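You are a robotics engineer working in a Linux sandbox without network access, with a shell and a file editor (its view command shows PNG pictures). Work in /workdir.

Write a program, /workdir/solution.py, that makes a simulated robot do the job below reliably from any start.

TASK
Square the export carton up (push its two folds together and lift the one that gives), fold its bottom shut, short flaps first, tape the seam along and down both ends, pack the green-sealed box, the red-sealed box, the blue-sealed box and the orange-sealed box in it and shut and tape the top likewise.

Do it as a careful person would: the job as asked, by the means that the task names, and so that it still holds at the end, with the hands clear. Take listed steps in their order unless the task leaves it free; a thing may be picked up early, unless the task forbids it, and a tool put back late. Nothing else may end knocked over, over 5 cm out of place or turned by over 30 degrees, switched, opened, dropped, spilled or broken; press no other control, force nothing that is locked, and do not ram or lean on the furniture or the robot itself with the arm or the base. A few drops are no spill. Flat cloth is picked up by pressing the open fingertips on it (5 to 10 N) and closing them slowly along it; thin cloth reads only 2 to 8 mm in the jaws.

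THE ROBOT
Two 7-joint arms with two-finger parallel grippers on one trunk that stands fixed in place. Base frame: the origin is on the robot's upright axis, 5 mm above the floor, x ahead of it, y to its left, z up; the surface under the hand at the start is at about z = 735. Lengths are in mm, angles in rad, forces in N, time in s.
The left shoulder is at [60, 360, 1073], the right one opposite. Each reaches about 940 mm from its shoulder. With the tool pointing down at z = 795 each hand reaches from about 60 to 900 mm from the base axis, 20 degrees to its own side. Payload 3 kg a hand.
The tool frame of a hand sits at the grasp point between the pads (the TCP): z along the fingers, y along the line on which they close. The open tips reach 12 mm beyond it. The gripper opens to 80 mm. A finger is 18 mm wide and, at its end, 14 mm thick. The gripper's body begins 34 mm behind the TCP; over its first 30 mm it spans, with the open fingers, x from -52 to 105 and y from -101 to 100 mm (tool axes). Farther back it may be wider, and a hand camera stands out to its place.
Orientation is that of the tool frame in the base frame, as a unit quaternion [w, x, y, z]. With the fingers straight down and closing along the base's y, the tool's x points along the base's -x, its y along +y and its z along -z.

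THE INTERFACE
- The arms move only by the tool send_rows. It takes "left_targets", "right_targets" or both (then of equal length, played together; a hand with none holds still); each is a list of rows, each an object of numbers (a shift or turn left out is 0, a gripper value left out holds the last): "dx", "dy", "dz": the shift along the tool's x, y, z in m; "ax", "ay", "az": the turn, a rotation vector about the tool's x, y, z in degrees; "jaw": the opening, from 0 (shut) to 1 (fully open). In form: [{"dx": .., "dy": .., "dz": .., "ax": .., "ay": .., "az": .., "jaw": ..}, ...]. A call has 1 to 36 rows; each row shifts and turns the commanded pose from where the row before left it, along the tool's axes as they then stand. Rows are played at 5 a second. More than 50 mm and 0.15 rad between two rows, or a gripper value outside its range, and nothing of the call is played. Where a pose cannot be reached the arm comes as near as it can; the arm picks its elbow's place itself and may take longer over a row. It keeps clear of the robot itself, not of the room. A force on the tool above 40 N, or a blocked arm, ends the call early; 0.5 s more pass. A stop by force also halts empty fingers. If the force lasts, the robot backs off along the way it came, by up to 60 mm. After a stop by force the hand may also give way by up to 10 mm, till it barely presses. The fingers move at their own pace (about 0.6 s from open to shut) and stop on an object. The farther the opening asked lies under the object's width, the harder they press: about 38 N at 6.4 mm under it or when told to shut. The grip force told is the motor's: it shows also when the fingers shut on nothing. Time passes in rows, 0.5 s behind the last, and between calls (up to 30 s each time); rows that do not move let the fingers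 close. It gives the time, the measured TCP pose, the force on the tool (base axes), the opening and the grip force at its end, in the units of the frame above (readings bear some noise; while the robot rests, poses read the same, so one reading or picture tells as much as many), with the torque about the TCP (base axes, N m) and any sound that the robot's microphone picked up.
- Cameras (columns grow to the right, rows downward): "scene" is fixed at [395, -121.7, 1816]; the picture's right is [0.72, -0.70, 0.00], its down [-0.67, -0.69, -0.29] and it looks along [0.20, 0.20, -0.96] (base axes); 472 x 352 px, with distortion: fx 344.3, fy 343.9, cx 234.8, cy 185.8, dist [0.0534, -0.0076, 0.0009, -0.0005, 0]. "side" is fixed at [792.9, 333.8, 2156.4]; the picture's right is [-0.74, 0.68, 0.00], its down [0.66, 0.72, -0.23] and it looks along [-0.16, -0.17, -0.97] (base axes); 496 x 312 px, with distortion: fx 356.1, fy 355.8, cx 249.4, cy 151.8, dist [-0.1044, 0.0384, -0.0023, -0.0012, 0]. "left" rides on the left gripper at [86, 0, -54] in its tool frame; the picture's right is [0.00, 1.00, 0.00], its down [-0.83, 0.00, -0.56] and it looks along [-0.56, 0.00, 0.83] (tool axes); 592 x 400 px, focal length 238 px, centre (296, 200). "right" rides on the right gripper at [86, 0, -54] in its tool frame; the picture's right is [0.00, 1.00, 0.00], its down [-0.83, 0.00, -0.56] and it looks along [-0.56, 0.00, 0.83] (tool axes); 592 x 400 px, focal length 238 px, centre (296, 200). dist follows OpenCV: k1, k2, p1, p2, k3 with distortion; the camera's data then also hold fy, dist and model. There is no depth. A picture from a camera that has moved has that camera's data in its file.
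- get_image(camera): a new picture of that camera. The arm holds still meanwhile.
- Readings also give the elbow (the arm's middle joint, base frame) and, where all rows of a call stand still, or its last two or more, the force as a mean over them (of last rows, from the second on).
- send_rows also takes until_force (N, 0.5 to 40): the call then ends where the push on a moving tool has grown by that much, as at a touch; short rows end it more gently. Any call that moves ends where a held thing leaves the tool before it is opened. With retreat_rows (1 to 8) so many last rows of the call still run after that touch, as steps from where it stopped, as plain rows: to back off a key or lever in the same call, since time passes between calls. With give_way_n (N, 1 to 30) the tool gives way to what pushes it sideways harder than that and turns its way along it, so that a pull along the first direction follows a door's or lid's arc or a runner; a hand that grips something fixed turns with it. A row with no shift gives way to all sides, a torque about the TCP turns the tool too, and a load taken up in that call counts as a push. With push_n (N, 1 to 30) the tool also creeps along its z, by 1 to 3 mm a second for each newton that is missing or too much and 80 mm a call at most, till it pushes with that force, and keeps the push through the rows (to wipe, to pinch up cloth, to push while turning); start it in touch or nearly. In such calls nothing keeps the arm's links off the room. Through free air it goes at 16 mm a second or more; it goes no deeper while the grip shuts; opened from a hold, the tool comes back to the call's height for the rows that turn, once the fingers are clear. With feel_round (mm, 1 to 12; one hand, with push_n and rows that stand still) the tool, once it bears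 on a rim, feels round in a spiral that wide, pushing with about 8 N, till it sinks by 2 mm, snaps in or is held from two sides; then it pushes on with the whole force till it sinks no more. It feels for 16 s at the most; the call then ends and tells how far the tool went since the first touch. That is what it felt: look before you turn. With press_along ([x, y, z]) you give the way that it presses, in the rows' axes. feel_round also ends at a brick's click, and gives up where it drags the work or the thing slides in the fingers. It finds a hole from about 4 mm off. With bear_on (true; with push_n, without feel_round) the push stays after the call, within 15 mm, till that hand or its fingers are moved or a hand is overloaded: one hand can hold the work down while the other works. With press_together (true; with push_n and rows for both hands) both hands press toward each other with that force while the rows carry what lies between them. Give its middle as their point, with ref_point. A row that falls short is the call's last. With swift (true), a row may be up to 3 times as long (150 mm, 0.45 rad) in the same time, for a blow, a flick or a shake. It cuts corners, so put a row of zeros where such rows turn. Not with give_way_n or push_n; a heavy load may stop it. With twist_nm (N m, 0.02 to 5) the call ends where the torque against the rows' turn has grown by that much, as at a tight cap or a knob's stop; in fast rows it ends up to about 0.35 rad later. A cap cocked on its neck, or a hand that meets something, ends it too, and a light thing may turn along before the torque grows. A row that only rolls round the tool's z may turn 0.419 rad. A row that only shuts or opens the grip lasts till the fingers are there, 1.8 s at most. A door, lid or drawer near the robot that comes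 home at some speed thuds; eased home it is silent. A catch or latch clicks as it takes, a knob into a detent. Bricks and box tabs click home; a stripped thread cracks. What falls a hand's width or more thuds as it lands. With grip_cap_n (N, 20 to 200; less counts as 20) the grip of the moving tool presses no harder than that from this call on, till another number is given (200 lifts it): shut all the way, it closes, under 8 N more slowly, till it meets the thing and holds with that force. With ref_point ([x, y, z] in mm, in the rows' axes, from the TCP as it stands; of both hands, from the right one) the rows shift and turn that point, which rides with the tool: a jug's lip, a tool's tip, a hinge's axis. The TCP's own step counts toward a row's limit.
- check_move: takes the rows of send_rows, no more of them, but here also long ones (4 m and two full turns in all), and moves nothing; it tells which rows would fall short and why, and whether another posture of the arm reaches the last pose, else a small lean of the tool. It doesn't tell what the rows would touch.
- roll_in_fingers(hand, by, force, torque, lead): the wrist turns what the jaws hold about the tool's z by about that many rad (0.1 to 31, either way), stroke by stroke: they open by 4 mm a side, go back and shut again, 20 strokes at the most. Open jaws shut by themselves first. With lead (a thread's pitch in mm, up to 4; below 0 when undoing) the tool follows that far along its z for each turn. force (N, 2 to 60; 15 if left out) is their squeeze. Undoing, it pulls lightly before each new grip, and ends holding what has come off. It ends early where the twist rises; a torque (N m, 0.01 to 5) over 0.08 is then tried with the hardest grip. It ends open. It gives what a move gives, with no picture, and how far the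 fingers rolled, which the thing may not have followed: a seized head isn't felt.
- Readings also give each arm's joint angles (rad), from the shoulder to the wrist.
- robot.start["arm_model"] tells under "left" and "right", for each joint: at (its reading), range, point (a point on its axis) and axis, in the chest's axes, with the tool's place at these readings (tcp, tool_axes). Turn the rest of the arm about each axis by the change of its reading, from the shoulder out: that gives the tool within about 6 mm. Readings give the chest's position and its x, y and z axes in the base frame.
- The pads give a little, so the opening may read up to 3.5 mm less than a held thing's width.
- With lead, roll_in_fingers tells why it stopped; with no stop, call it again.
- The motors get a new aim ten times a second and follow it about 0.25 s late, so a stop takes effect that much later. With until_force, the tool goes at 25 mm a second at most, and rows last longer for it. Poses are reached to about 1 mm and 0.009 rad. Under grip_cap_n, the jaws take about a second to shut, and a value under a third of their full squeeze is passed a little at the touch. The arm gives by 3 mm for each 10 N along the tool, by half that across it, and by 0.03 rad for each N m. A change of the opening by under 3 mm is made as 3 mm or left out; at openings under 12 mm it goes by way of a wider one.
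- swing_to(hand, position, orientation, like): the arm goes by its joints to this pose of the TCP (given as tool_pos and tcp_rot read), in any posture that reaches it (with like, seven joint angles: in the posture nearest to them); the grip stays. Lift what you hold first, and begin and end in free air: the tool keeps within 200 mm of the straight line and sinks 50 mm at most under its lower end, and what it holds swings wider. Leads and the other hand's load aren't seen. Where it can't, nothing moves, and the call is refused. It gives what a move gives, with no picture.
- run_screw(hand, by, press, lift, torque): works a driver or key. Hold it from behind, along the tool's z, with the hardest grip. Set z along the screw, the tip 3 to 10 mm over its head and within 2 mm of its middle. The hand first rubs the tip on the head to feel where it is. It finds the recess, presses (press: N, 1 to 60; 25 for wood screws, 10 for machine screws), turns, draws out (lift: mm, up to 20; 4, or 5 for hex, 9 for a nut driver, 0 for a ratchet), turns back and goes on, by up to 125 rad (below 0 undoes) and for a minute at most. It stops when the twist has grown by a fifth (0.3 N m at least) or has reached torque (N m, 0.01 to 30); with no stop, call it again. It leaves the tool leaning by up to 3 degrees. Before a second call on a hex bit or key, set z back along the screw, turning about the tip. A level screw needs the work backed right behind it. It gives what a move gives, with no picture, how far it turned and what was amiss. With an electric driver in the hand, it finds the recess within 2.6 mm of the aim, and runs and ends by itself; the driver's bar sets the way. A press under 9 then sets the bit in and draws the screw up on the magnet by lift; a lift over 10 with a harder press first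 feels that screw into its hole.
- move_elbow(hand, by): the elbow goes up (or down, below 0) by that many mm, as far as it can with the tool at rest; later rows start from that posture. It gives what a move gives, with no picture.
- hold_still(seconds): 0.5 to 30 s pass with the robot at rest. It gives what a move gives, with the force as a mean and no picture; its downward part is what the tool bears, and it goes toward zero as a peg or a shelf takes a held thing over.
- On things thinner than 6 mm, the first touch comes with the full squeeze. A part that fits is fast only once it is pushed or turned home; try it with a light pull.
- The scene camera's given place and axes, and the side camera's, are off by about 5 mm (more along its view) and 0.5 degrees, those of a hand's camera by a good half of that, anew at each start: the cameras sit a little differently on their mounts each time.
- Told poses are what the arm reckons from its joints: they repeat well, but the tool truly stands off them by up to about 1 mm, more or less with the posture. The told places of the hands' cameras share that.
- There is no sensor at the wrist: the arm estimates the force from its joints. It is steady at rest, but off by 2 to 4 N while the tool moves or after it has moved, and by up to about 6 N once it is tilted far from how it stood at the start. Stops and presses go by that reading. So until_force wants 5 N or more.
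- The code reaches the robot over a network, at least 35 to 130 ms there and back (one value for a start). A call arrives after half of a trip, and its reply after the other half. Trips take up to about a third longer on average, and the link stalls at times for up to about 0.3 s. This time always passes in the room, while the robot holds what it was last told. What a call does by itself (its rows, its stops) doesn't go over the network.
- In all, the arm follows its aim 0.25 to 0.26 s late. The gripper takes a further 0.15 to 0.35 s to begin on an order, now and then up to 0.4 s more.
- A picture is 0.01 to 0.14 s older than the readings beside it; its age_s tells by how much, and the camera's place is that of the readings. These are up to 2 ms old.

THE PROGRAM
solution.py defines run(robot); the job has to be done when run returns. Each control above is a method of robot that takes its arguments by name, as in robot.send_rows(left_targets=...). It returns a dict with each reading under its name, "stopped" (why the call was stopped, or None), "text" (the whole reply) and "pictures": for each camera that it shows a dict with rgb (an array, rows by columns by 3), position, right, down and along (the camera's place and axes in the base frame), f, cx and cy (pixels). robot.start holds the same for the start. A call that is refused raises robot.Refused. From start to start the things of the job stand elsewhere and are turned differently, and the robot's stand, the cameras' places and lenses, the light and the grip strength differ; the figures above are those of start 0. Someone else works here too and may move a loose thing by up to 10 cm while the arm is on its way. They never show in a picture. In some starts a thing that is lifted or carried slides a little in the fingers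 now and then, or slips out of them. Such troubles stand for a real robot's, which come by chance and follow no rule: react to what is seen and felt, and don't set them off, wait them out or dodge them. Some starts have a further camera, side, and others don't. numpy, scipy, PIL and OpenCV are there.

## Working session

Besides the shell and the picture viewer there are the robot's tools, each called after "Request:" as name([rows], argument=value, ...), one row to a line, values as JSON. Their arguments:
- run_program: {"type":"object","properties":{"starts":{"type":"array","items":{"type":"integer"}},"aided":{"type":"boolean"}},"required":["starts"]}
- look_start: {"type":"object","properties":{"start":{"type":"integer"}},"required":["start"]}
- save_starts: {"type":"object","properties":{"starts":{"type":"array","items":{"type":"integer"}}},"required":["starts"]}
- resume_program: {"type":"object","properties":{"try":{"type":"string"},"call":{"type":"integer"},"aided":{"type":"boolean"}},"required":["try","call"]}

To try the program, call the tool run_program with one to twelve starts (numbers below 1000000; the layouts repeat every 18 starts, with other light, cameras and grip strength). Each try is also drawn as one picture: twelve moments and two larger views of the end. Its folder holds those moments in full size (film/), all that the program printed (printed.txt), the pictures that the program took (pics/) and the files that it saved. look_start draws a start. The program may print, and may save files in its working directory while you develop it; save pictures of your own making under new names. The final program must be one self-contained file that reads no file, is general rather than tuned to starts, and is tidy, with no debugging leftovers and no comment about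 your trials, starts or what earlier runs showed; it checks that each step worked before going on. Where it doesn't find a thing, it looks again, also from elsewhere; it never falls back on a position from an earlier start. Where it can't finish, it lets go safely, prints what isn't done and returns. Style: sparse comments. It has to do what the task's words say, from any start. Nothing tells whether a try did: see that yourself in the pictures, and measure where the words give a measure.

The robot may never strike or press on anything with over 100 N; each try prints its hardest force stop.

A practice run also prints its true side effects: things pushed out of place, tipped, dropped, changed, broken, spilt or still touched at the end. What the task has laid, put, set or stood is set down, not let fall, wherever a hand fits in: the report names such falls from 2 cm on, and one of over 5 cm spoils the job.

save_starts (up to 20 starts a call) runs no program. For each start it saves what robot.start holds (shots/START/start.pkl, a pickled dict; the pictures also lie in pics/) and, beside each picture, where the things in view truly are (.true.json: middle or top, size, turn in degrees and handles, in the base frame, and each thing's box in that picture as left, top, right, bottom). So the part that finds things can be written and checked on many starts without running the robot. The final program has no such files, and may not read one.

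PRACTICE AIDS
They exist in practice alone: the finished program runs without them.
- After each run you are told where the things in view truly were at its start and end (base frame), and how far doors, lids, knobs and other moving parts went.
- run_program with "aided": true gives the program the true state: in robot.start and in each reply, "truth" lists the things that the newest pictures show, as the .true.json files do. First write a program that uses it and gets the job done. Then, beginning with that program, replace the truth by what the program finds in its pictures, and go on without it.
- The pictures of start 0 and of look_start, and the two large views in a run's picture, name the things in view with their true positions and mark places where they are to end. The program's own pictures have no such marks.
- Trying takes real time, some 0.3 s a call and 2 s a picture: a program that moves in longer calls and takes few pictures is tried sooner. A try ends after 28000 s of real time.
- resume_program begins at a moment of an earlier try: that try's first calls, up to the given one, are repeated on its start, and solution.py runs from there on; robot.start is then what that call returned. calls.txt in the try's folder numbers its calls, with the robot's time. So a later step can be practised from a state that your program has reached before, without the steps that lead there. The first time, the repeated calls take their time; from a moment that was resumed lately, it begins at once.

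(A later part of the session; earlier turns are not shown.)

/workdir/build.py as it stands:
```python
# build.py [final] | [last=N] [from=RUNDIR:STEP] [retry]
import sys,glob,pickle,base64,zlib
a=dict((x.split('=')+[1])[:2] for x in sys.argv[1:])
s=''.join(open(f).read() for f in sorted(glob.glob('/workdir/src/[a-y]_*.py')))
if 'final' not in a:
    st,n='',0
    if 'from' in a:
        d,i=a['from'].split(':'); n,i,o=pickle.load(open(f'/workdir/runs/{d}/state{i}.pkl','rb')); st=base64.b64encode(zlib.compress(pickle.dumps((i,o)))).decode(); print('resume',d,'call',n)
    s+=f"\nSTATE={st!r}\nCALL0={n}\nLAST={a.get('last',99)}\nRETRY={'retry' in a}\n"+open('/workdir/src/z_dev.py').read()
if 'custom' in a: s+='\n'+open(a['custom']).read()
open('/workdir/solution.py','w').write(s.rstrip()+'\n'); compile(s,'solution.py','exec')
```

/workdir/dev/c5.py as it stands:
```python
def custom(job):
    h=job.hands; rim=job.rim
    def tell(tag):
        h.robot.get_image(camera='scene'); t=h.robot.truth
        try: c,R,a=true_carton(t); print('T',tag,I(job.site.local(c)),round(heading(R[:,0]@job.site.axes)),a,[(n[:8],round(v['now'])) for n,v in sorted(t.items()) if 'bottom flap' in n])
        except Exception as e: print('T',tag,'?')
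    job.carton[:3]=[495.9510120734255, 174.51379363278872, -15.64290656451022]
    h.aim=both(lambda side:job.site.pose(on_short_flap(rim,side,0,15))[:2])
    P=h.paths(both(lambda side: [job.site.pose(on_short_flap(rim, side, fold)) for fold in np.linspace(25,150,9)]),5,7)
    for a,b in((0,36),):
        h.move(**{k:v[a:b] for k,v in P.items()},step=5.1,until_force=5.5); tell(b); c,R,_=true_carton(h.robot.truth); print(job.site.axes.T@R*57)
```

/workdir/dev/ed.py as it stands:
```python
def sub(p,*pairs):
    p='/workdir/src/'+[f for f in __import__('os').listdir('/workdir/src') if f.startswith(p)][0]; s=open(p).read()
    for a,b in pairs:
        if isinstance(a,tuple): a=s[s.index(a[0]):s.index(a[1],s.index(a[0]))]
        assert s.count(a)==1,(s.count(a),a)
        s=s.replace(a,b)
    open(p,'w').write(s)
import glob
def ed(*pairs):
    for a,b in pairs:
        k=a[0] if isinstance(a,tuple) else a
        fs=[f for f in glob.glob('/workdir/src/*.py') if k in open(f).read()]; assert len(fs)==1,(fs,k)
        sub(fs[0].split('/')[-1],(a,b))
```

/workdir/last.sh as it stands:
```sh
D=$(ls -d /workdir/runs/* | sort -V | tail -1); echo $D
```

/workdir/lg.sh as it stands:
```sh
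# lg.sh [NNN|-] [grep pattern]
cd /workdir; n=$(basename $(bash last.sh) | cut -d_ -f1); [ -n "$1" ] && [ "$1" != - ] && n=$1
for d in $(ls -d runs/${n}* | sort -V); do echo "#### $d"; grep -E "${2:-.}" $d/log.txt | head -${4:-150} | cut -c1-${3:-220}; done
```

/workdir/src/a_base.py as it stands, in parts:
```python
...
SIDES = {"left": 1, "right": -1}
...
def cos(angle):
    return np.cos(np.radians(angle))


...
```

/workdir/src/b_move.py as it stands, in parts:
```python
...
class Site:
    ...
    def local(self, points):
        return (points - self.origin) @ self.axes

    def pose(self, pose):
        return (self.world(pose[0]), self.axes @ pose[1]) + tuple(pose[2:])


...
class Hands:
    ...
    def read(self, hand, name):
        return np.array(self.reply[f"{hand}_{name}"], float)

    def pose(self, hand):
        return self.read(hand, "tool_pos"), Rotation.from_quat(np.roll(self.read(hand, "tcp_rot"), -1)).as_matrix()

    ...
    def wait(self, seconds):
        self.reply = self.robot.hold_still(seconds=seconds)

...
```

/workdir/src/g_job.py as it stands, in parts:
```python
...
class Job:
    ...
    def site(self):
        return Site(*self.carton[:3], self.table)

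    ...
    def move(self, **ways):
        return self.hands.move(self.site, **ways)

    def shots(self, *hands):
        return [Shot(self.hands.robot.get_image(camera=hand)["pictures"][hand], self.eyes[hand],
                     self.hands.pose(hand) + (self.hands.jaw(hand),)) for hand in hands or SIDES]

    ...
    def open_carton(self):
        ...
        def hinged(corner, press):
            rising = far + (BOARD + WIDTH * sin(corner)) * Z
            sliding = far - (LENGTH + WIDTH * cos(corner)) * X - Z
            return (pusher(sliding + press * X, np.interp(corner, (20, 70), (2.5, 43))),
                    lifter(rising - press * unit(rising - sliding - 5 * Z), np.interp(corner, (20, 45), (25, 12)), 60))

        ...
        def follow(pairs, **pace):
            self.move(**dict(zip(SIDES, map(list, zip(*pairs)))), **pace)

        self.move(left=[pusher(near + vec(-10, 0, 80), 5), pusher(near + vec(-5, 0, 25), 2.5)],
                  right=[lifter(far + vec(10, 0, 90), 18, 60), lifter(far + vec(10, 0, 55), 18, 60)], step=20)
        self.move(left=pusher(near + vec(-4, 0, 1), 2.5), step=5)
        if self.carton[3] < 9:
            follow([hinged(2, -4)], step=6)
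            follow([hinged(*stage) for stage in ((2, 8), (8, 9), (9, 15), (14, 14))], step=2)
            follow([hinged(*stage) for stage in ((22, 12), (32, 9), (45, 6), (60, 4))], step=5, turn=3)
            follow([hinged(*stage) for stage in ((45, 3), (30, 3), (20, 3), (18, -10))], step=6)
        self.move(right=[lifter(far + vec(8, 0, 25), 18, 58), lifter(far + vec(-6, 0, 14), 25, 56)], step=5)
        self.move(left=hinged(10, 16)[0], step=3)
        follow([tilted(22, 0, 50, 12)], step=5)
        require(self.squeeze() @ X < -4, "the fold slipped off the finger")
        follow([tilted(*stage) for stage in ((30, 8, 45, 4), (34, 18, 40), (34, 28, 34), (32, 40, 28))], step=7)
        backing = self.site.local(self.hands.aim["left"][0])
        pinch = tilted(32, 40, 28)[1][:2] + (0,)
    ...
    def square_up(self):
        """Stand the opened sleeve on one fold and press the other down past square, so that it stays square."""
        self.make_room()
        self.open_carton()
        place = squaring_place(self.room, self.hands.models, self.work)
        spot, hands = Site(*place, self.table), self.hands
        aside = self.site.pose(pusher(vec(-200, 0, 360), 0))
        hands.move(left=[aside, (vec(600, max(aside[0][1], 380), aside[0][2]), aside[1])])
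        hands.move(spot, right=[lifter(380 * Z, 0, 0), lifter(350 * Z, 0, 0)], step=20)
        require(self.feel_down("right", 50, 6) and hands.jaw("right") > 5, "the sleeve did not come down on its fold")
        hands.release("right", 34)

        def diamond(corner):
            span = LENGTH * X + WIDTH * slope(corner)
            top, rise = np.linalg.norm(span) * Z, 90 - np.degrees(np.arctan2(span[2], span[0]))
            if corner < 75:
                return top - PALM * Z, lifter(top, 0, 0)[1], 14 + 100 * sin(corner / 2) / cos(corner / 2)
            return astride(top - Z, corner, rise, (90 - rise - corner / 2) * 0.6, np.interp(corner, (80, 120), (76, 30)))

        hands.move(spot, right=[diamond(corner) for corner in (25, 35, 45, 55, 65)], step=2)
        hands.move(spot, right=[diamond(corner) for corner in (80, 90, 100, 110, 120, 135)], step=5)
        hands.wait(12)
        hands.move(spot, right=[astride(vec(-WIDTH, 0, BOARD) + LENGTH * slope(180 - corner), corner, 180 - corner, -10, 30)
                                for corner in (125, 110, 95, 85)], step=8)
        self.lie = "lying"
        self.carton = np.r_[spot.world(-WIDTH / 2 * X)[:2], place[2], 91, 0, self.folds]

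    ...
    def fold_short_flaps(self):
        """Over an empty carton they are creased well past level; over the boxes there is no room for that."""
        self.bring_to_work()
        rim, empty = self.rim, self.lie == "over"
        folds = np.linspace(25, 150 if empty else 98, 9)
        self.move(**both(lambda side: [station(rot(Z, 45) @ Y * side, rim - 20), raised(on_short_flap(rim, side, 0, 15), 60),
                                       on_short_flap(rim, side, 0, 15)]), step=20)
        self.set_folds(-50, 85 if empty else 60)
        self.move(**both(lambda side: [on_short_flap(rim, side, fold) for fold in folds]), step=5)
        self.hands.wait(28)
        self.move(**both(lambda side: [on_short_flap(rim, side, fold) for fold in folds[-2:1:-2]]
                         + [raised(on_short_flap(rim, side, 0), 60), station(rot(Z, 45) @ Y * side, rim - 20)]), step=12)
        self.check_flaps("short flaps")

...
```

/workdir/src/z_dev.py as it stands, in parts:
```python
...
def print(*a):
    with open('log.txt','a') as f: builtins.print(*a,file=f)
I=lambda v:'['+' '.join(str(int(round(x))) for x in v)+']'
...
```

```bash
cd /workdir; python3 - <<'E'
exec(open('/workdir/dev/ed.py').read())
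ed(("cos(corner)) * X - Z\n","cos(corner)) * X\n"),("rising - sliding - 5 * Z","rising - sliding - 4 * Z"),
("((2, 8), (8, 9), (9, 15), (14, 14))","((2, 8), (8, 9), (9, 15), (14, 11))"),("((22, 12), (32, 9), (45, 6), (60, 4))","((22, 10), (32, 8), (45, 6), (60, 4))"),
("hands.wait(12)","hands.wait(28)"))
E
python3 build.py from=117_start65:4 last=7; grep -hE "^  [0-9]+ square_up" runs/117_start65/log.txt | tail -6 | cut -c1-100
```

```text
resume 117_start65 call 41
  84 square_up r F[1 2 2] w33.8 th16
  85 square_up r F[1 0 6] w77.4 th62
  86 square_up r F[2 -1 6] w77.4 th66
  87 square_up r F[0 -2 9] w31.0 th135
  88 square_up hold_ l F[1 -3 0] w79.9 r F[0 -2 9] w31.0 th135
  89 square_up r F[1 2 3] w30.2 th87
```

Request:
resume_program(try="117_start65", call=41, aided=true)

```text
start 65: the program ran to its end; ended at 339 s after 100 calls; force stops 0; side effects: none; picture: runs/127_start65/film.png
truly, at the start (base frame, mm): green-sealed box middle [574.0, -50.0, 806.0], turned -149.0 degrees; export carton inside top [523.0, 294.0, 817.0], turned -87.0 degrees; red-sealed box middle [602.0, -100.0, 806.0], turned -149.0 degrees; blue-sealed box middle [634.0, -149.0, 806.0], turned -149.0 degrees; orange-sealed box middle [662.0, -200.0, 806.0], turned -149.0 degrees; ribbed foam stand middle [619.0, -124.0, 756.0], turned -149.0 degrees; export carton left wall middle [591.0, 327.0, 747.0], turned to 2.0 degrees (shut 90.0, open 0.0); export carton left bottom flap middle [481.0, 322.0, 747.0], turned to 0.0 degrees (shut 90.0, open 0.0); export carton front bottom flap middle [479.0, 291.0, 741.0], turned to 0.0 degrees (shut 90.0, open 0.0); export carton left top flap middle [701.0, 332.0, 747.0], turned to 0.0 degrees (shut 90.0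, open 0.0); export carton front top flap middle [706.0, 302.0, 741.0], turned to 0.0 degrees (shut 90.0, open 0.0); export carton back wall middle [600.0, 147.0, 750.0], turned to 178.0 degrees (shut 90.0, open 0.0); export carton back bottom flap middle [486.0, 142.0, 750.0], turned to 0.0 degrees (shut 90.0, open 0.0); export carton right wall middle [601.0, 117.0, 743.0], turned to 2.0 degrees (shut 90.0, open 0.0); export carton right bottom flap middle [491.0, 112.0, 743.0], turned to -0.0 degrees (shut 90.0, open 0.0); export carton back top flap middle [714.0, 153.0, 750.0], turned to 0.0 degrees (shut 90.0, open 0.0)
truly, at the end (base frame, mm): export carton middle [474.0, 101.0, 890.0], turned -14.0 degrees; green-sealed box middle [574.0, -50.0, 806.0], turned -149.0 degrees; export carton inside top [493.0, 175.0, 960.0], turned -14.0 degrees; red-sealed box middle [602.0, -100.0, 806.0], turned -149.0 degrees; blue-sealed box middle [634.0, -149.0, 806.0], turned -149.0 degrees; orange-sealed box middle [662.0, -200.0, 806.0], turned -149.0 degrees; export carton back bottom flap middle [524.0, 277.0, 990.0], turned to -51.4 degrees (shut 90.0, open 0.0); export carton front bottom flap middle [467.0, 72.0, 990.0], turned to -50.7 degrees (shut 90.0, open 0.0); export carton right bottom flap middle [563.0, 159.0, 965.0], turned to 85.4 degrees (shut 90.0, open 0.0); export carton left bottom flap middle [429.0, 190.0, 964.0], turned to 86.6 degrees (shut 90.0, open 0.0); export carton back wall middle [517.0, 249.0, 890.0], turned to 92.1 degrees (shut 90.0, open 0.0); export carton right wall middle [599.0, 149.0, 890.0], turned to 87.9 degrees (shut 90.0, open 0.0); export carton left wall middle [392.0, 201.0, 890.0], turned to 87.9 degrees (shut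 90.0, open 0.0); export carton back top flap middle [517.0, 248.0, 777.0], turned to 1.0 degrees (shut 90.0, open 0.0); export carton front top flap middle [474.0, 101.0, 777.0], turned to 0.8 degrees (shut 90.0, open 0.0); export carton right top flap middle [599.0, 148.0, 780.0], turned to -0.0 degrees (shut 90.0, open 0.0)
truly, parts that move: export carton left wall turns from 90 (shut) to 0 (open) degrees: 2 at the start, 2 to 135 on the way, 87.9 at the end; export carton left bottom flap turns from 90 (shut) to 0 (open) degrees: 0 at the start, 0 to 142.7 on the way, 86.6 at the end; export carton front bottom flap turns from 90 (shut) to 0 (open) degrees: 0 at the start, -90.7 to 0.8 on the way, -50.7 at the end; export carton left top flap turns from 90 (shut) to 0 (open) degrees: 0 at the start, 0 to 1.4 on the way, 1.4 at the end; export carton front top flap turns from 90 (shut) to 0 (open) degrees: 0 at the start, -0.1 to 0.8 on the way, 0.8 at the end; export carton back wall turns from 90 (shut) to 0 (open) degrees: 178 at the start, 45 to 178 on the way, 92.1 at the end; export carton back bottom flap turns from 90 (shut) to 0 (open) degrees: 0 at the start, -91.9 to 0.5 on the way, -51.4 at the end; export carton right wall turns from 90 (shut) to 0 (open) degrees: 2 at the start, 2 to 87.9 on the way, 87.9 at the end
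```

```bash
cd /workdir; bash lg.sh - 'open_c|square_up|see_c|FAIL' 150 | grep -v swing | tail -24
```

```text
  71 open_carton l F[1 7 -2] w79.9 r F[0 -5 8] w61.2 near[-104 0 13] far[179 1 134] L[-118 16] R[152 152] th63
  72 open_carton l F[-2 -2 -1] w79.9 r F[0 1 1] w60.5 near[-169 0 4] far[181 -1 53] L[-191 13] R[168 75] th19
  73 open_carton r F[0 2 3] w57.2 near[-176 2 10] far[180 -2 33] L[-191 13] R[154 37] th13
  74 open_carton l F[-2 19 -4] w79.9 near[-168 1 11] far[188 0 33] L[-178 13] R[161 37] th13
  75 open_carton l F[0 16 -4] w79.9 r F[2 -12 7] w55.4 near[-163 1 12] far[185 1 59] L[-173 14] R[160 64] th24
  76 open_carton l F[1 6 -9] w79.9 r F[1 -5 9] w29.2 near[-127 1 14] far[77 -1 280] L[-143 16] R[69 268] th42
  77 open_carton l F[0 4 -9] w79.9 r F[-1 -6 10] w23.4 near[-137 1 13] far[79 0 283] L[-153 15] R[69 269] th32
  78 open_carton r F[1 3 1] w7.9 near[-121 -2 4] far[76 -2 303] L[-150 17] R[66 288] th2
  79 open_carton l F[1 -4 0] w79.9 r F[1 0 0] w7.9 near[111 0 51] far[111 -2 410] L[-162 115] R[111 393] th2
  80 square_up l F[0 1 -1] w79.9 th2
  81 square_up r F[0 -2 1] w7.9 th2
  83 square_up r F[2 1 2] w33.8 th16
  84 square_up r F[1 0 4] w77.4 th64
  85 square_up r F[1 1 4] w77.4 th66
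  86 square_up r F[1 2 3] w41.8 th110 stopped in row 14 (right hand): the held thing left the tool
  87 square_up r F[0 -1 10] w31.0 th135
  88 square_up hold_ l F[0 1 0] w79.9 r F[0 -1 10] w31.0 th135
  89 square_up r F[1 0 4] w30.2 th86
* see_carton p10 m0.95 [ 493.9  181.3 -171.2   86.8    0. ] [0 0 0 0 0 0 0 0] err [-1.4 -2.4 -0.1] th86 z108.6 
* see_carton p11 m0.70 [ 494.6  181.3 -171.4   87.7    0. ] [-2 -1 -1 0 0 0 3 1] err [-2.1 -2.3 -0.3] th86 z108.5 
* see_carton p13 m0.82 [495.6 173.9 -16.   86.5   0. ] [-1 1 -2 1 2 2 1 3] err [-0.3  1.2 -0.2] th86 z151.6 
* see_carton p15 m0.76 [495.3 174.5 -15.9  86.5   0. ] [-50 0 -49 0 2 2 2 3] err [-0.4  1.   0.1] th86 z151.6 bb-51 fb-51
* see_carton p17 m0.77 [495.  174.6 -15.9  86.5   0. ] [-50 0 -49 0 1 2 2 3] err [-0.6  1.   0.1] th86 z151.6 bb-51 fb-51
* see_carton p19 m0.81 [495.4 175.9 -14.1  87.7   0. ] [-49 85 -49 85 2 2 2 3] err [-0.5  1.   0.2] th88 z151.6 bb-51 fb-51 lb87 rb85
```

```bash
cd /workdir; sed -i 's/hands.wait(28)\n        hands.move(spot/XX/' src/g_job.py; python3 - <<'E'
exec(open('/workdir/dev/ed.py').read())
ed(("        hands.wait(28)\n        hands.move(spot","        hands.wait(12)\n        hands.move(spot"))
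E
sed -i 's/until_force=5.5/until_force=3.6/' dev/c5.py; cat >> dev/c5.py <<'E'
    print([I(job.site.local(h.pose(k)[0])) for k in SIDES],[(job.site.axes.T@h.pose(k)[1][:,1]*57).round(1) for k in SIDES]); job.shots()
E
python3 build.py from=117_start65:7 custom=dev/c5.py
```

```text
resume 117_start65 call 126
```

Request:
resume_program(try="117_start65", call=132, aided=true)

```text
start 65: the program ran to its end; ended at 283 s after 4 calls; force stops 0; side effects: ship left bottom is still touched; ship right bottom is still touched; picture: runs/128_start65/film.png
truly, at the start (base frame, mm): green-sealed box middle [574.0, -50.0, 806.0], turned -149.0 degrees; export carton inside top [523.0, 294.0, 817.0], turned -87.0 degrees; red-sealed box middle [602.0, -100.0, 806.0], turned -149.0 degrees; blue-sealed box middle [634.0, -149.0, 806.0], turned -149.0 degrees; orange-sealed box middle [662.0, -200.0, 806.0], turned -149.0 degrees; ribbed foam stand middle [619.0, -124.0, 756.0], turned -149.0 degrees; export carton left wall middle [591.0, 327.0, 747.0], turned to 2.0 degrees (shut 90.0, open 0.0); export carton left bottom flap middle [481.0, 322.0, 747.0], turned to 0.0 degrees (shut 90.0, open 0.0); export carton front bottom flap middle [479.0, 291.0, 741.0], turned to 0.0 degrees (shut 90.0, open 0.0); export carton left top flap middle [701.0, 332.0, 747.0], turned to 0.0 degrees (shut 90.0, open 0.0); export carton front top flap middle [706.0, 302.0, 741.0], turned to 0.0 degrees (shut 90.0, open 0.0); export carton back wall middle [600.0, 147.0, 750.0], turned to 178.0 degrees (shut 90.0, open 0.0); export carton back bottom flap middle [486.0, 142.0, 750.0], turned to 0.0 degrees (shut 90.0, open 0.0); export carton right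 wall middle [601.0, 117.0, 743.0], turned to 2.0 degrees (shut 90.0, open 0.0); export carton right bottom flap middle [491.0, 112.0, 743.0], turned to -0.0 degrees (shut 90.0, open 0.0); export carton back top flap middle [714.0, 153.0, 750.0], turned to 0.0 degrees (shut 90.0, open 0.0)
truly, at the end (base frame, mm): export carton middle [479.0, 108.0, 891.0], turned -10.0 degrees; green-sealed box middle [574.0, -50.0, 806.0], turned -149.0 degrees; export carton inside top [492.0, 184.0, 960.0], turned -10.0 degrees; red-sealed box middle [602.0, -100.0, 806.0], turned -149.0 degrees; blue-sealed box middle [634.0, -149.0, 806.0], turned -149.0 degrees; orange-sealed box middle [662.0, -200.0, 806.0], turned -149.0 degrees; export carton left bottom flap middle [396.0, 201.0, 1000.0], turned to 3.3 degrees (shut 90.0, open 0.0); export carton right bottom flap middle [601.0, 164.0, 1000.0], turned to 5.2 degrees (shut 90.0, open 0.0); export carton left wall middle [394.0, 201.0, 890.0], turned to 84.2 degrees (shut 90.0, open 0.0); export carton right wall middle [605.0, 164.0, 891.0], turned to 84.2 degrees (shut 90.0, open 0.0); export carton front bottom flap middle [474.0, 79.0, 990.0], turned to -50.9 degrees (shut 90.0, open 0.0); export carton back bottom flap middle [525.0, 286.0, 990.0], turned to -51.1 degrees (shut 90.0, open 0.0); export carton back wall middle [520.0, 256.0, 891.0], turned to 95.8 degrees (shut 90.0, open 0.0); export carton left top flap middle [395.0, 201.0, 780.0], turned to 1.4 degrees (shut 90.0, open 0.0); export carton right top flap middle [605.0, 163.0, 781.0], turned to -0.0 degrees (shut 90.0, open 0.0); export carton front top flap middle [479.0, 108.0, 777.0], turned to -0.1 degrees (shut 90.0, open 0.0)
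truly, parts that move: export carton left wall turns from 90 (shut) to 0 (open) degrees: 2 at the start, 2 to 86.9 on the way, 84.2 at the end; export carton left bottom flap turns from 90 (shut) to 0 (open) degrees: 0 at the start, 0 to 3.3 on the way, 3.3 at the end; export carton front bottom flap turns from 90 (shut) to 0 (open) degrees: 0 at the start, -51 to 0 on the way, -50.9 at the end; export carton left top flap turns from 90 (shut) to 0 (open) degrees: 0 at the start, 0 to 1.4 on the way, 1.4 at the end; export carton front top flap turns from 90 (shut) to 0 (open) degrees: 0 at the start, -0.1 to 0 on the way, -0.1 at the end; export carton back wall turns from 90 (shut) to 0 (open) degrees: 178 at the start, 93.1 to 178 on the way, 95.8 at the end; export carton back bottom flap turns from 90 (shut) to 0 (open) degrees: 0 at the start, -51.2 to 0 on the way, -51.1 at the end; export carton right wall turns from 90 (shut) to 0 (open) degrees: 2 at the start, 2 to 86.9 on the way, 84.2 at the end
```

```bash
cd /workdir; bash lg.sh - . 170 | grep -v stations
```

```text
#### runs/128_start65
  127  l F[0 0 -1] w59.0 r F[2 1 -1] w59.0  stopped in row 6 (right hand): touch
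T 36 [1 8 152] 6 84.2 [('back bot', -51), ('front bo', -51), ('left bot', 3), ('right bo', 5)]
[[ 56.7   0.1  -5.5]
 [  5.5  -0.   56.7]
 [  0.1 -57.   -0. ]]
['[-114 0 291]', '[114 0 292]'] [array([ 0.1, 57. , -0.2]), array([ -0.1, -57. ,   0.1])]
```

```bash
cd /workdir && wc -l src/*.py && sed -n 1,420p src/g_job.py
```

```text
   87 src/a_base.py
  205 src/b_move.py
  166 src/c_see.py
  145 src/d_find.py
  123 src/e_poses.py
  168 src/f_room.py
  751 src/g_job.py
    9 src/h_run.py
  141 src/z_dev.py
 1795 total
# ---------------------------------------------------------------- the job

def flap_folds(bottom=(0, 0), top=(0, 0)):
    """Folds of all flaps from those of each end's long and short ones."""
    return vec(*bottom, *bottom, *top, *top)


class Job:
    def __init__(self, robot):
        self.hands = Hands(robot)
        self.eyes = {hand: Eye() for hand in SIDES}
        self.table = 738.0
        self.tries, self.failures = 0, (Trouble, robot.Refused)
        self.lie, self.carton, self.folds, self.slant_error = "flat", None, flap_folds(), {}
        self.gun, self.gun_home, self.boxes = None, None, {}
        self.gun_seat, self.gun_slide = np.zeros((2, 2))
        self.gun_taken, self.tape_laid = False, False
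        self.survey, self.room, self.work = [], None, None
        self.bearings = itertools.cycle((120, 40, 170, 80, 0))

    @property
    def bench(self):
        return Site(z=self.table)

    @property
    def site(self):
        return Site(*self.carton[:3], self.table)

    @property
    def rim(self):
        return RIM_UPRIGHT if self.lie == "upright" else RIM_OVER

    def move(self, **ways):
        return self.hands.move(self.site, **ways)

    def shots(self, *hands):
        return [Shot(self.hands.robot.get_image(camera=hand)["pictures"][hand], self.eyes[hand],
                     self.hands.pose(hand) + (self.hands.jaw(hand),)) for hand in hands or SIDES]

    def overview(self, *hands):
        """Go to where the cameras see the whole table; to another such place at each new try."""
        shift = (vec(0, 0, 0), vec(-60, 50, -30), vec(40, -60, -20))[self.tries % 3]
        goals = {hand: (vec(505, 100 + 200 * SIDES[hand], 400) + shift, leaning(-X, -14), 80) for hand in hands or SIDES}
        self.hands.travel(self.bench, 370, **goals)

    def park_right(self):
        self.hands.travel(self.bench, 370, right=(vec(520, -360, 370), leaning(-X, 0), 80))

    def stations(self):
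        self.hands.travel(self.site, self.rim + 130,
                          **both(lambda side: station(rot(Z, 15 * (self.tries % 2)) @ Y * side, self.rim)))

    def measure_carton(self, shots):
        model, flat = carton_model(self.lie, self.table), self.lie == "flat"
        guesses = [np.r_[self.carton[:4], 0, self.folds]] + [self.carton] * (not self.folded())

        def fitted(guess):
            square = abs(wrap(guess[5:], 90)) < 5
            return fit(shots, "brown", model, guess, np.r_[20, 20, 8, 4, 0, np.where(square, 0 if flat else 2.5, 10)])

        if flat:
            guesses += [np.r_[self.carton[:3], corner, 0, self.folds] for corner in (15, 30, 45)]
        reach, turns = (260, range(-84, 85, 6)) if flat or self.tries else (130, range(-36, 37, 6))
        searched = (search(shots, "brown", model, guess, reach, turns, 10) for guess in guesses)
        state, match = self.carton, 0
        for found in map(fitted, itertools.chain(guesses, searched)):
            state, match = found if found[1] > match + 0.06 else (state, match)
            if match > 0.7:
                break
        require(match > (0.6 if flat else 0.3), f"the carton does not look as it should (match {match:.2f})")
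        return state

    def see_carton(self, *hands):
        """Measure the carton afresh and tell how far it has moved."""
        state = self.measure_carton(self.shots(*hands))
        moved = self.off(state[:3])
        if not hands or moved > 12:
            self.carton = state
        return moved

    def track_carton(self, hand):
        """Follow the carton from one slanting view, less the error that this view showed at first."""
        seen = self.measure_carton(self.shots(hand))[:3]
        self.carton[:3] = seen - self.slant_error.setdefault(hand, (seen - self.carton[:3]) * (self.off(seen) < 13))

    def off(self, place):
        return np.linalg.norm((self.carton[:3] - place) * vec(1, 1, 3))

    @staticmethod
    def close_in(go, see):
        """Approach a thing until it is still where it was last seen."""
        for _ in range(4):
            go()
            if see() < 15:
                return
        raise Trouble("a thing keeps moving")

    def inspect(self):
        self.close_in(self.stations, self.see_carton)

    def squeeze(self):
        return (self.hands.read("left", "force") - self.hands.read("right", "force")) @ self.site.axes / 2

    def feel_down(self, hand, depth, force=8):
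        return self.hands.move(**{hand: raised(self.hands.aim[hand], -depth)}, step=2, until_force=force)

    # finding the things

    def find_carton(self):
        self.overview()
        shots, model = self.shots(), carton_model("flat", self.table)
        spread = np.r_[30, 30, 10, 0, 10, np.zeros(8)]
        guess = search(shots, "brown", model, np.r_[580, 130, 0, 2.1, 0, self.folds], 340, range(-220, -40, 6))
        state, match = fit(shots, "brown", model, guess, spread)
        require(match > 0.35, "no flat carton is in view")
        state[2] = max(state[2] - vec(0, 180), key=lambda turn: slot_depth(shots, vec(*state[:2], turn, self.table + state[4])))
        middle = (vec(*state[:2], 0) + vec(520, 80, 0)) / 2
        for bearing, aside, lean in ((130, 70, -8), (70, 10, 0)):
            self.hands.move(self.bench, **both(
                lambda side: viewing(middle + side * aside * Y, rot(Z, side * bearing) @ X, lean, 400)))
            shots += self.shots()
        state = self.calibrate(shots, state, spread)
        self.carton, self.survey = state, shots
        self.press_on_carton({"left": (TIP * Z, leaning(rot(Z, 150 - state[2]) @ X, 0), 0)})
        self.table = self.hands.pose("left")[0][2] - TIP - FLAT_TOP
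        self.overview("left")
        self.calibrate(shots, state, spread * (np.arange(13) < 3))

    def calibrate(self, shots, guess, spread):
        eyes = list(self.eyes.values())
        state, match = fit(shots, "brown", carton_model("flat", self.table), guess, spread, eyes)
        require(match > 0.85, "the views of the flat carton disagree")
        for eye, mount in zip(eyes, state[13:].reshape(2, 6)):
            eye.mount = mount
        self.table += state[4]
        return np.r_[state[:4], 0, self.folds]

    def see_gun(self, reach=130):
        def model(state):
            return Site(*state, self.table).world(gun_faces())

        shots = self.shots("left")
        guess = vec(660, 490, 0) if self.gun is None else self.gun
        state = fit(shots, "red", model, search(shots, "red", model, guess, reach, range(-48, 49, 8), 8), (9, 9, 5))[0]
        require(gun_likeness(shots, Site(*state, self.table), FACE_UP) > 0.6, "the tape gun is not in view")
        self.gun = state
        self.survey += shots
        return np.linalg.norm((state - guess) * vec(1, 1, 3))

    def over_gun(self):
        self.hands.travel(self.bench, 330, left=viewing(vec(*self.gun[:2], 30) - 35 * Y, rot(Z, 55) @ X, -20, 290))

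    def find_gun(self):
        self.hands.travel(self.bench, 370, left=viewing(vec(620 + 60 * (self.tries % 3), 370, 0), -X, -8, 500))
        self.see_gun(280)
        self.close_in(self.over_gun, self.see_gun)
        self.gun_home = self.gun
        self.overview("left")

    def view_from_above(self, hand, point):
        out = unit((self.hands.models[hand].points[0] - point) * FLAT)
        views = [viewing(self.bench.local(point), out, lean, 290 + 30 * (self.tries % 4)) for lean in range(-15, 31, 5)]
        view = max(views, key=lambda pose: min(self.spare(hand, [self.bench.pose(pose)]), 10))
        self.hands.travel(self.bench, 330, **{hand: view})

    def spare(self, hand, poses):
        return min(self.hands.models[hand].posture(pose)[1] for pose in poses)

    def find_boxes(self):
        self.overview("right")
        shot = self.shots("right")[0]
        found = [find_box(shot, seal, vec(650, -150, self.table + BOX_TOP), 350) for seal in SEALS]
        tops = [top for top, _, score in found if score > 0.3]
        require(tops, "no sealed box is in view")
        near = np.median(tops, axis=0)
        self.view_from_above("right", near)
        shots = self.shots("right")
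        for seal in SEALS:
            self.see_box(shots, seal, near, 260)
        self.survey += shots
        self.overview("right")

    def see_box(self, shots, seal, near, reach):
        top, turn, score = find_box(shots[0], seal, near, reach)
        require(score > 0.35, f"the {seal}-sealed box is not in view")
        self.boxes[seal] = fit_box(shots[0], top, turn)
        return np.linalg.norm(top - near)

    def map_room(self):
        tops, turns = zip(*self.boxes.values())
        stand = Site(*np.mean(tops, axis=0)[:2], turns[1], self.table)
        self.room = Room(self.survey, self.table, carton_model("flat", self.table)(self.carton),
                         Site(*self.gun, self.table), stand)
        self.work = work_place(self.room, self.hands.models)

    # squaring the carton up

    def press_on_carton(self, tips):
        hover = {hand: raised(tip, 170) for hand, tip in tips.items()}
        hover.setdefault("right", viewing(0 * Z, rot(Z, -120 - self.carton[2]) @ X, 15, 560))
        self.close_in(lambda: self.hands.travel(self.site, 200, **hover), self.see_carton)
        self.move(**{hand: raised(tip, 35) for hand, tip in tips.items()}, step=20)
        for hand in tips:
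            require(self.feel_down(hand, 50), "the fingertip did not meet the carton")

    def slide_flat(self, goal):
        way = sliding_way(self.room, self.carton[:3], goal)
        tips = dragging_hands(self.room, self.hands.models, way)
        self.press_on_carton(tips)
        if self.off(way[0]) < 15:
            held = {hand: (self.site.local(self.hands.aim[hand][0]) - 4 * Z, tip[1]) for hand, tip in tips.items()}
            sites = [Site(*place, self.table) for place in (self.carton[:3], *way[1:], goal + 3 * unit(goal - way[-2]))]
            self.carton[:3] = way[-3]
            self.hands.move(**{hand: [site.pose(pose) for site in sites] for hand, pose in held.items()}, step=8, turn=2)

    def make_room(self):
        """Slide the flat carton to where both hands fit beside its folds."""
        goal = None
        for _ in range(4):
            self.overview()
            self.see_carton()
            goal = opening_place(self.room, self.hands.models, self.carton[:3]) if goal is None else goal
            if self.off(goal) < 14:
                return
            self.slide_flat(goal)
        raise Trouble("the flat carton would not slide clear")

    def open_carton(self):
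        """Push the folds together, lift the one that gives and pinch it."""
        near, far = (vec(end * HALF_FLAT, 0, (0, 2, -2)[self.tries % 3]) for end in (-1, 1))
        self.close_in(lambda: self.hands.travel(self.site, 220, left=pusher(near + vec(90, 0, 220), 20),
                                                right=lifter(far + vec(0, 0, 220), 12, 60)), self.see_carton)

        def hinged(corner, press):
            rising = far + (BOARD + WIDTH * sin(corner)) * Z
            sliding = far - (LENGTH + WIDTH * cos(corner)) * X
            return (pusher(sliding + press * X, np.interp(corner, (20, 70), (2.5, 43))),
                    lifter(rising - press * unit(rising - sliding - 4 * Z), np.interp(corner, (20, 45), (25, 12)), 60))

        def tilted(corner, rise, jaw, press=1):
            span = LENGTH * slope(rise) + WIDTH * slope(rise + corner)
            rising, lean = far + vec(-2.5 * rise, 0, 6 + span[2]), 25 + rise / 4.5
            hook = lifter(rising - 24 * slope(90 - lean) + 2 * X, lean, jaw)
            return (pusher(rising * FLAT + (press - span[0]) * X, min(43, 8 + rise)),
                    astride(rising, corner, rise, lean, jaw) if rise > 20 else hook)

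        def follow(pairs, **pace):
            self.move(**dict(zip(SIDES, map(list, zip(*pairs)))), **pace)

        self.move(left=[pusher(near + vec(-10, 0, 80), 5), pusher(near + vec(-5, 0, 25), 2.5)],
                  right=[lifter(far + vec(10, 0, 90), 18, 60), lifter(far + vec(10, 0, 55), 18, 60)], step=20)
        self.move(left=pusher(near + vec(-4, 0, 1), 2.5), step=5)
        if self.carton[3] < 9:
            follow([hinged(2, -4)], step=6)
            follow([hinged(*stage) for stage in ((2, 8), (8, 9), (9, 15), (14, 11))], step=2)
            follow([hinged(*stage) for stage in ((22, 10), (32, 8), (45, 6), (60, 4))], step=5, turn=3)
            follow([hinged(*stage) for stage in ((45, 3), (30, 3), (20, 3), (18, -10))], step=6)
        self.move(right=[lifter(far + vec(8, 0, 25), 18, 58), lifter(far + vec(-6, 0, 14), 25, 56)], step=5)
        self.move(left=hinged(10, 16)[0], step=3)
        follow([tilted(22, 0, 50, 12)], step=5)
        require(self.squeeze() @ X < -4, "the fold slipped off the finger")
        follow([tilted(*stage) for stage in ((30, 8, 45, 4), (34, 18, 40), (34, 28, 34), (32, 40, 28))], step=7)
        backing = self.site.local(self.hands.aim["left"][0])
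        pinch = tilted(32, 40, 28)[1][:2] + (0,)
        follow([((backing - 2 * i * X, leaning(X, -43)), pinch) for i in range(6)], grip_cap_n=20)
        self.hands.loaded.add("right")
        self.move(right=raised(pinch, 25), step=3)
        require(5 < self.hands.jaw("right") < 22, "the carton's fold is not in the fingers")
        self.move(left=pusher(vec(-150, 0, 100), 20), right=lifter(vec(110, 0, 380), 0, 0), step=15)

    def square_up(self):
        """Stand the opened sleeve on one fold and press the other down past square, so that it stays square."""
        self.make_room()
        self.open_carton()
        place = squaring_place(self.room, self.hands.models, self.work)
        spot, hands = Site(*place, self.table), self.hands
        aside = self.site.pose(pusher(vec(-200, 0, 360), 0))
        hands.move(left=[aside, (vec(600, max(aside[0][1], 380), aside[0][2]), aside[1])])
        hands.move(spot, right=[lifter(380 * Z, 0, 0), lifter(350 * Z, 0, 0)], step=20)
        require(self.feel_down("right", 50, 6) and hands.jaw("right") > 5, "the sleeve did not come down on its fold")
        hands.release("right", 34)

        def diamond(corner):
            span = LENGTH * X + WIDTH * slope(corner)
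            top, rise = np.linalg.norm(span) * Z, 90 - np.degrees(np.arctan2(span[2], span[0]))
            if corner < 75:
                return top - PALM * Z, lifter(top, 0, 0)[1], 14 + 100 * sin(corner / 2) / cos(corner / 2)
            return astride(top - Z, corner, rise, (90 - rise - corner / 2) * 0.6, np.interp(corner, (80, 120), (76, 30)))

        hands.move(spot, right=[diamond(corner) for corner in (25, 35, 45, 55, 65)], step=2)
        hands.move(spot, right=[diamond(corner) for corner in (80, 90, 100, 110, 120, 135)], step=5)
        hands.wait(12)
        hands.move(spot, right=[astride(vec(-WIDTH, 0, BOARD) + LENGTH * slope(180 - corner), corner, 180 - corner, -10, 30)
                                for corner in (125, 110, 95, 85)], step=8)
        self.lie = "lying"
        self.carton = np.r_[spot.world(-WIDTH / 2 * X)[:2], place[2], 91, 0, self.folds]

    def stand_up(self):
        """Tip the sleeve onto its top flaps by one bottom flap and turn it to the place of work."""
        hands, edge = self.hands, 149 * Y
        self.overview("right")
        self.see_carton()
        require(abs(self.carton[3] - 90) < 12, "the sleeve did not stay square")
        hands.travel(self.site, 370, right=viewing(vec(0, 30, 110), rot(Z, 20) @ Y, 5, 430))
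        hands.travel(self.site, 340, left=raised(tipping(edge - 60 * Y, 0), 130)[:1] + (leaning(X, 0), 40))
        hands.swing("left", self.site.pose(raised(tipping(edge - 50 * Y, 0), 90)))
        self.close_in(lambda: self.move(left=tipping(edge - 50 * Y, 0)), lambda: self.see_carton("right"))
        edge = edge - LENGTH / 2 * cos(self.carton[3]) * X
        self.move(left=tipping(edge, 0), step=10)
        require(2 < hands.grip("left", 20) < 6, "the flap is not in the fingers")
        self.park_right()
        pivot = self.site.local(vec(*self.work[:2], self.table)) - 106 * Y
        self.move(left=[tipping(edge + (pivot - edge + 15 * Z) * part, 36 * part) for part in np.linspace(0, 1, 8)],
                  step=12, turn=3)
        self.move(left=[tipping(pivot - 2 * Z, angle) for angle in (36, 45, 55, 65, 75, 85)] + [tipping(pivot, 90)],
                  step=6, turn=2)
        start = Site(*self.work[:2], self.carton[2] + 90, self.table)
        held = start.local(hands.aim["left"][0]), start.axes.T @ hands.aim["left"][1]
        way = [Site(*self.work[:2], turn, self.table) for turn in np.linspace(self.carton[2] + 90, self.work[2] + self.carton[3] - 90, 12)]
        hands.move(left=[site.pose(raised(held, 12)) for site in way] + [way[-1].pose(raised(held, 2))], step=8, turn=4)
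        hands.release("left", 30)
        self.lie = "over"
        self.carton[:4] = *self.work, 90

    # flaps

    def set_folds(self, long, short):
        self.folds = flap_folds((long, short)) if self.lie == "over" else flap_folds((90, 90), (long, short))

    def folded(self):
        return abs(self.carton[5:] - self.folds).max() < 28

    def check_flaps(self, what):
        self.inspect()
        require(self.folded(), f"the {what} did not stay folded")

    def bring_to_work(self):
        """Look at the carton; if it has been moved, slide it back between the fingertips."""
        self.inspect()
        if self.off(self.work) < 16:
            return
        near, touching = (both(lambda side: on_walls(self.rim, side, self.folds.min() < 0, gap)) for gap in (16, 0))
        self.move(**{hand: [raised(pose, 100), pose, touching[hand]] for hand, pose in near.items()}, step=8)
        way = [Site(*place, self.table) for place in np.linspace(self.carton[:3], self.work, 6)]
        self.hands.move(**{hand: [site.pose(pose) for site in way] for hand, pose in touching.items()}, step=5, turn=2)
        self.carton[:3] = self.work
        self.move(**{hand: [pose, raised(pose, 100)] for hand, pose in near.items()}, step=12)
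        self.inspect()

    def spread_long_flaps(self):
        """Crease the long flaps outward, out of the way of the short ones and of the hands."""
        self.inspect()
        rim = self.rim
        self.move(**both(lambda side: [raised(in_long_flap(rim, side, -30), 60), raised(in_long_flap(rim, side, 0, 10), 50),
                                       in_long_flap(rim, side, 0, 10)]), step=20)
        self.set_folds(-50, 0)
        self.move(**both(lambda side: [in_long_flap(rim, side, fold) for fold in range(-30, -91, -15)]), step=5)
        self.hands.wait(3)
        self.move(**both(lambda side: [in_long_flap(rim, side, fold) for fold in (-60, -30)]), step=10)
        self.check_flaps("spread flaps")

    def fold_short_flaps(self):
        """Over an empty carton they are creased well past level; over the boxes there is no room for that."""
        self.bring_to_work()
        rim, empty = self.rim, self.lie == "over"
        folds = np.linspace(25, 150 if empty else 98, 9)
        self.move(**both(lambda side: [station(rot(Z, 45) @ Y * side, rim - 20), raised(on_short_flap(rim, side, 0, 15), 60),
                                       on_short_flap(rim, side, 0, 15)]), step=20)
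        self.set_folds(-50, 85 if empty else 60)
        self.move(**both(lambda side: [on_short_flap(rim, side, fold) for fold in folds]), step=5)
        self.hands.wait(28)
        self.move(**both(lambda side: [on_short_flap(rim, side, fold) for fold in folds[-2:1:-2]]
                         + [raised(on_short_flap(rim, side, 0), 60), station(rot(Z, 45) @ Y * side, rim - 20)]), step=12)
        self.check_flaps("short flaps")

    def fold_long_flaps(self):
        self.bring_to_work()
        rim = self.rim
        above = both(lambda side: raised(on_long_flap(rim, side, -58, 15), 80))
        beside = both(lambda side: on_long_flap(rim, side, -58, 15))
        rising = both(lambda side: [on_long_flap(rim, side, fold) for fold in (-40, -20, 0, 20, 40, 55)])
        if self.lie == "over":
            self.move(**above)
            self.move(**beside, step=20)
            self.move(**rising, step=5)
        else:
            # The left hand keeps the short flaps down until the first long one covers them.
            high, low, down = (holding_down(vec(0, 40, rim + height), 90, 20) for height in (90, 45, -2))
            self.move(left=[high, low], right=[above["right"], beside["right"]], step=20)
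            self.move(left=down, step=5)
            self.move(right=rising["right"], step=5)
            self.move(left=[high, above["left"], beside["left"]], step=15)
            self.move(left=rising["left"], step=5)
        self.set_folds(50, 80)
        self.move(**both(lambda side: [on_long_flap(rim, side, fold) for fold in (70, 90)]), step=5)
        self.hands.wait(25)
        self.move(**both(lambda side: [on_long_flap(rim, side, fold) for fold in (60, 30)]), step=10)
        self.check_flaps("long flaps")

    # taping

    def roller(self, x, z, steep, y=0):
        return rolling(vec(x, y, self.rim + BOARD + z), steep, on_gun(*self.gun_slide))

    def gun_aloft(self):
        return Site(self.gun[0] - 60, self.gun[1] - 90, 30, self.table).pose(raised(on_gun(), 280))

    def hover_over_gun(self, droop=0, height=100):
        pose = Site(*self.gun, self.table).pose(raised(on_gun(droop), height))
        joints, spare = self.hands.models["left"].posture(pose, GUN_WRIST)
        self.hands.swing("left", pose, GUN_WRIST if spare > 0 and abs(joints[2]) < 1.25 else None)

    def see_gun_slide(self):
        """How far the gun has drooped and slid in the fingers."""
        place, turn = self.hands.pose("left")
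        *slide, match = find_gun_slide(self.shots("left")[0], lambda p: place + (p - GUN_GRIP) @ on_gun()[1] @ turn.T)
        return vec(*slide) if match > 0.6 else vec(50, 0)

    def reach_for_gun(self):
        self.close_in(self.over_gun, self.see_gun)
```

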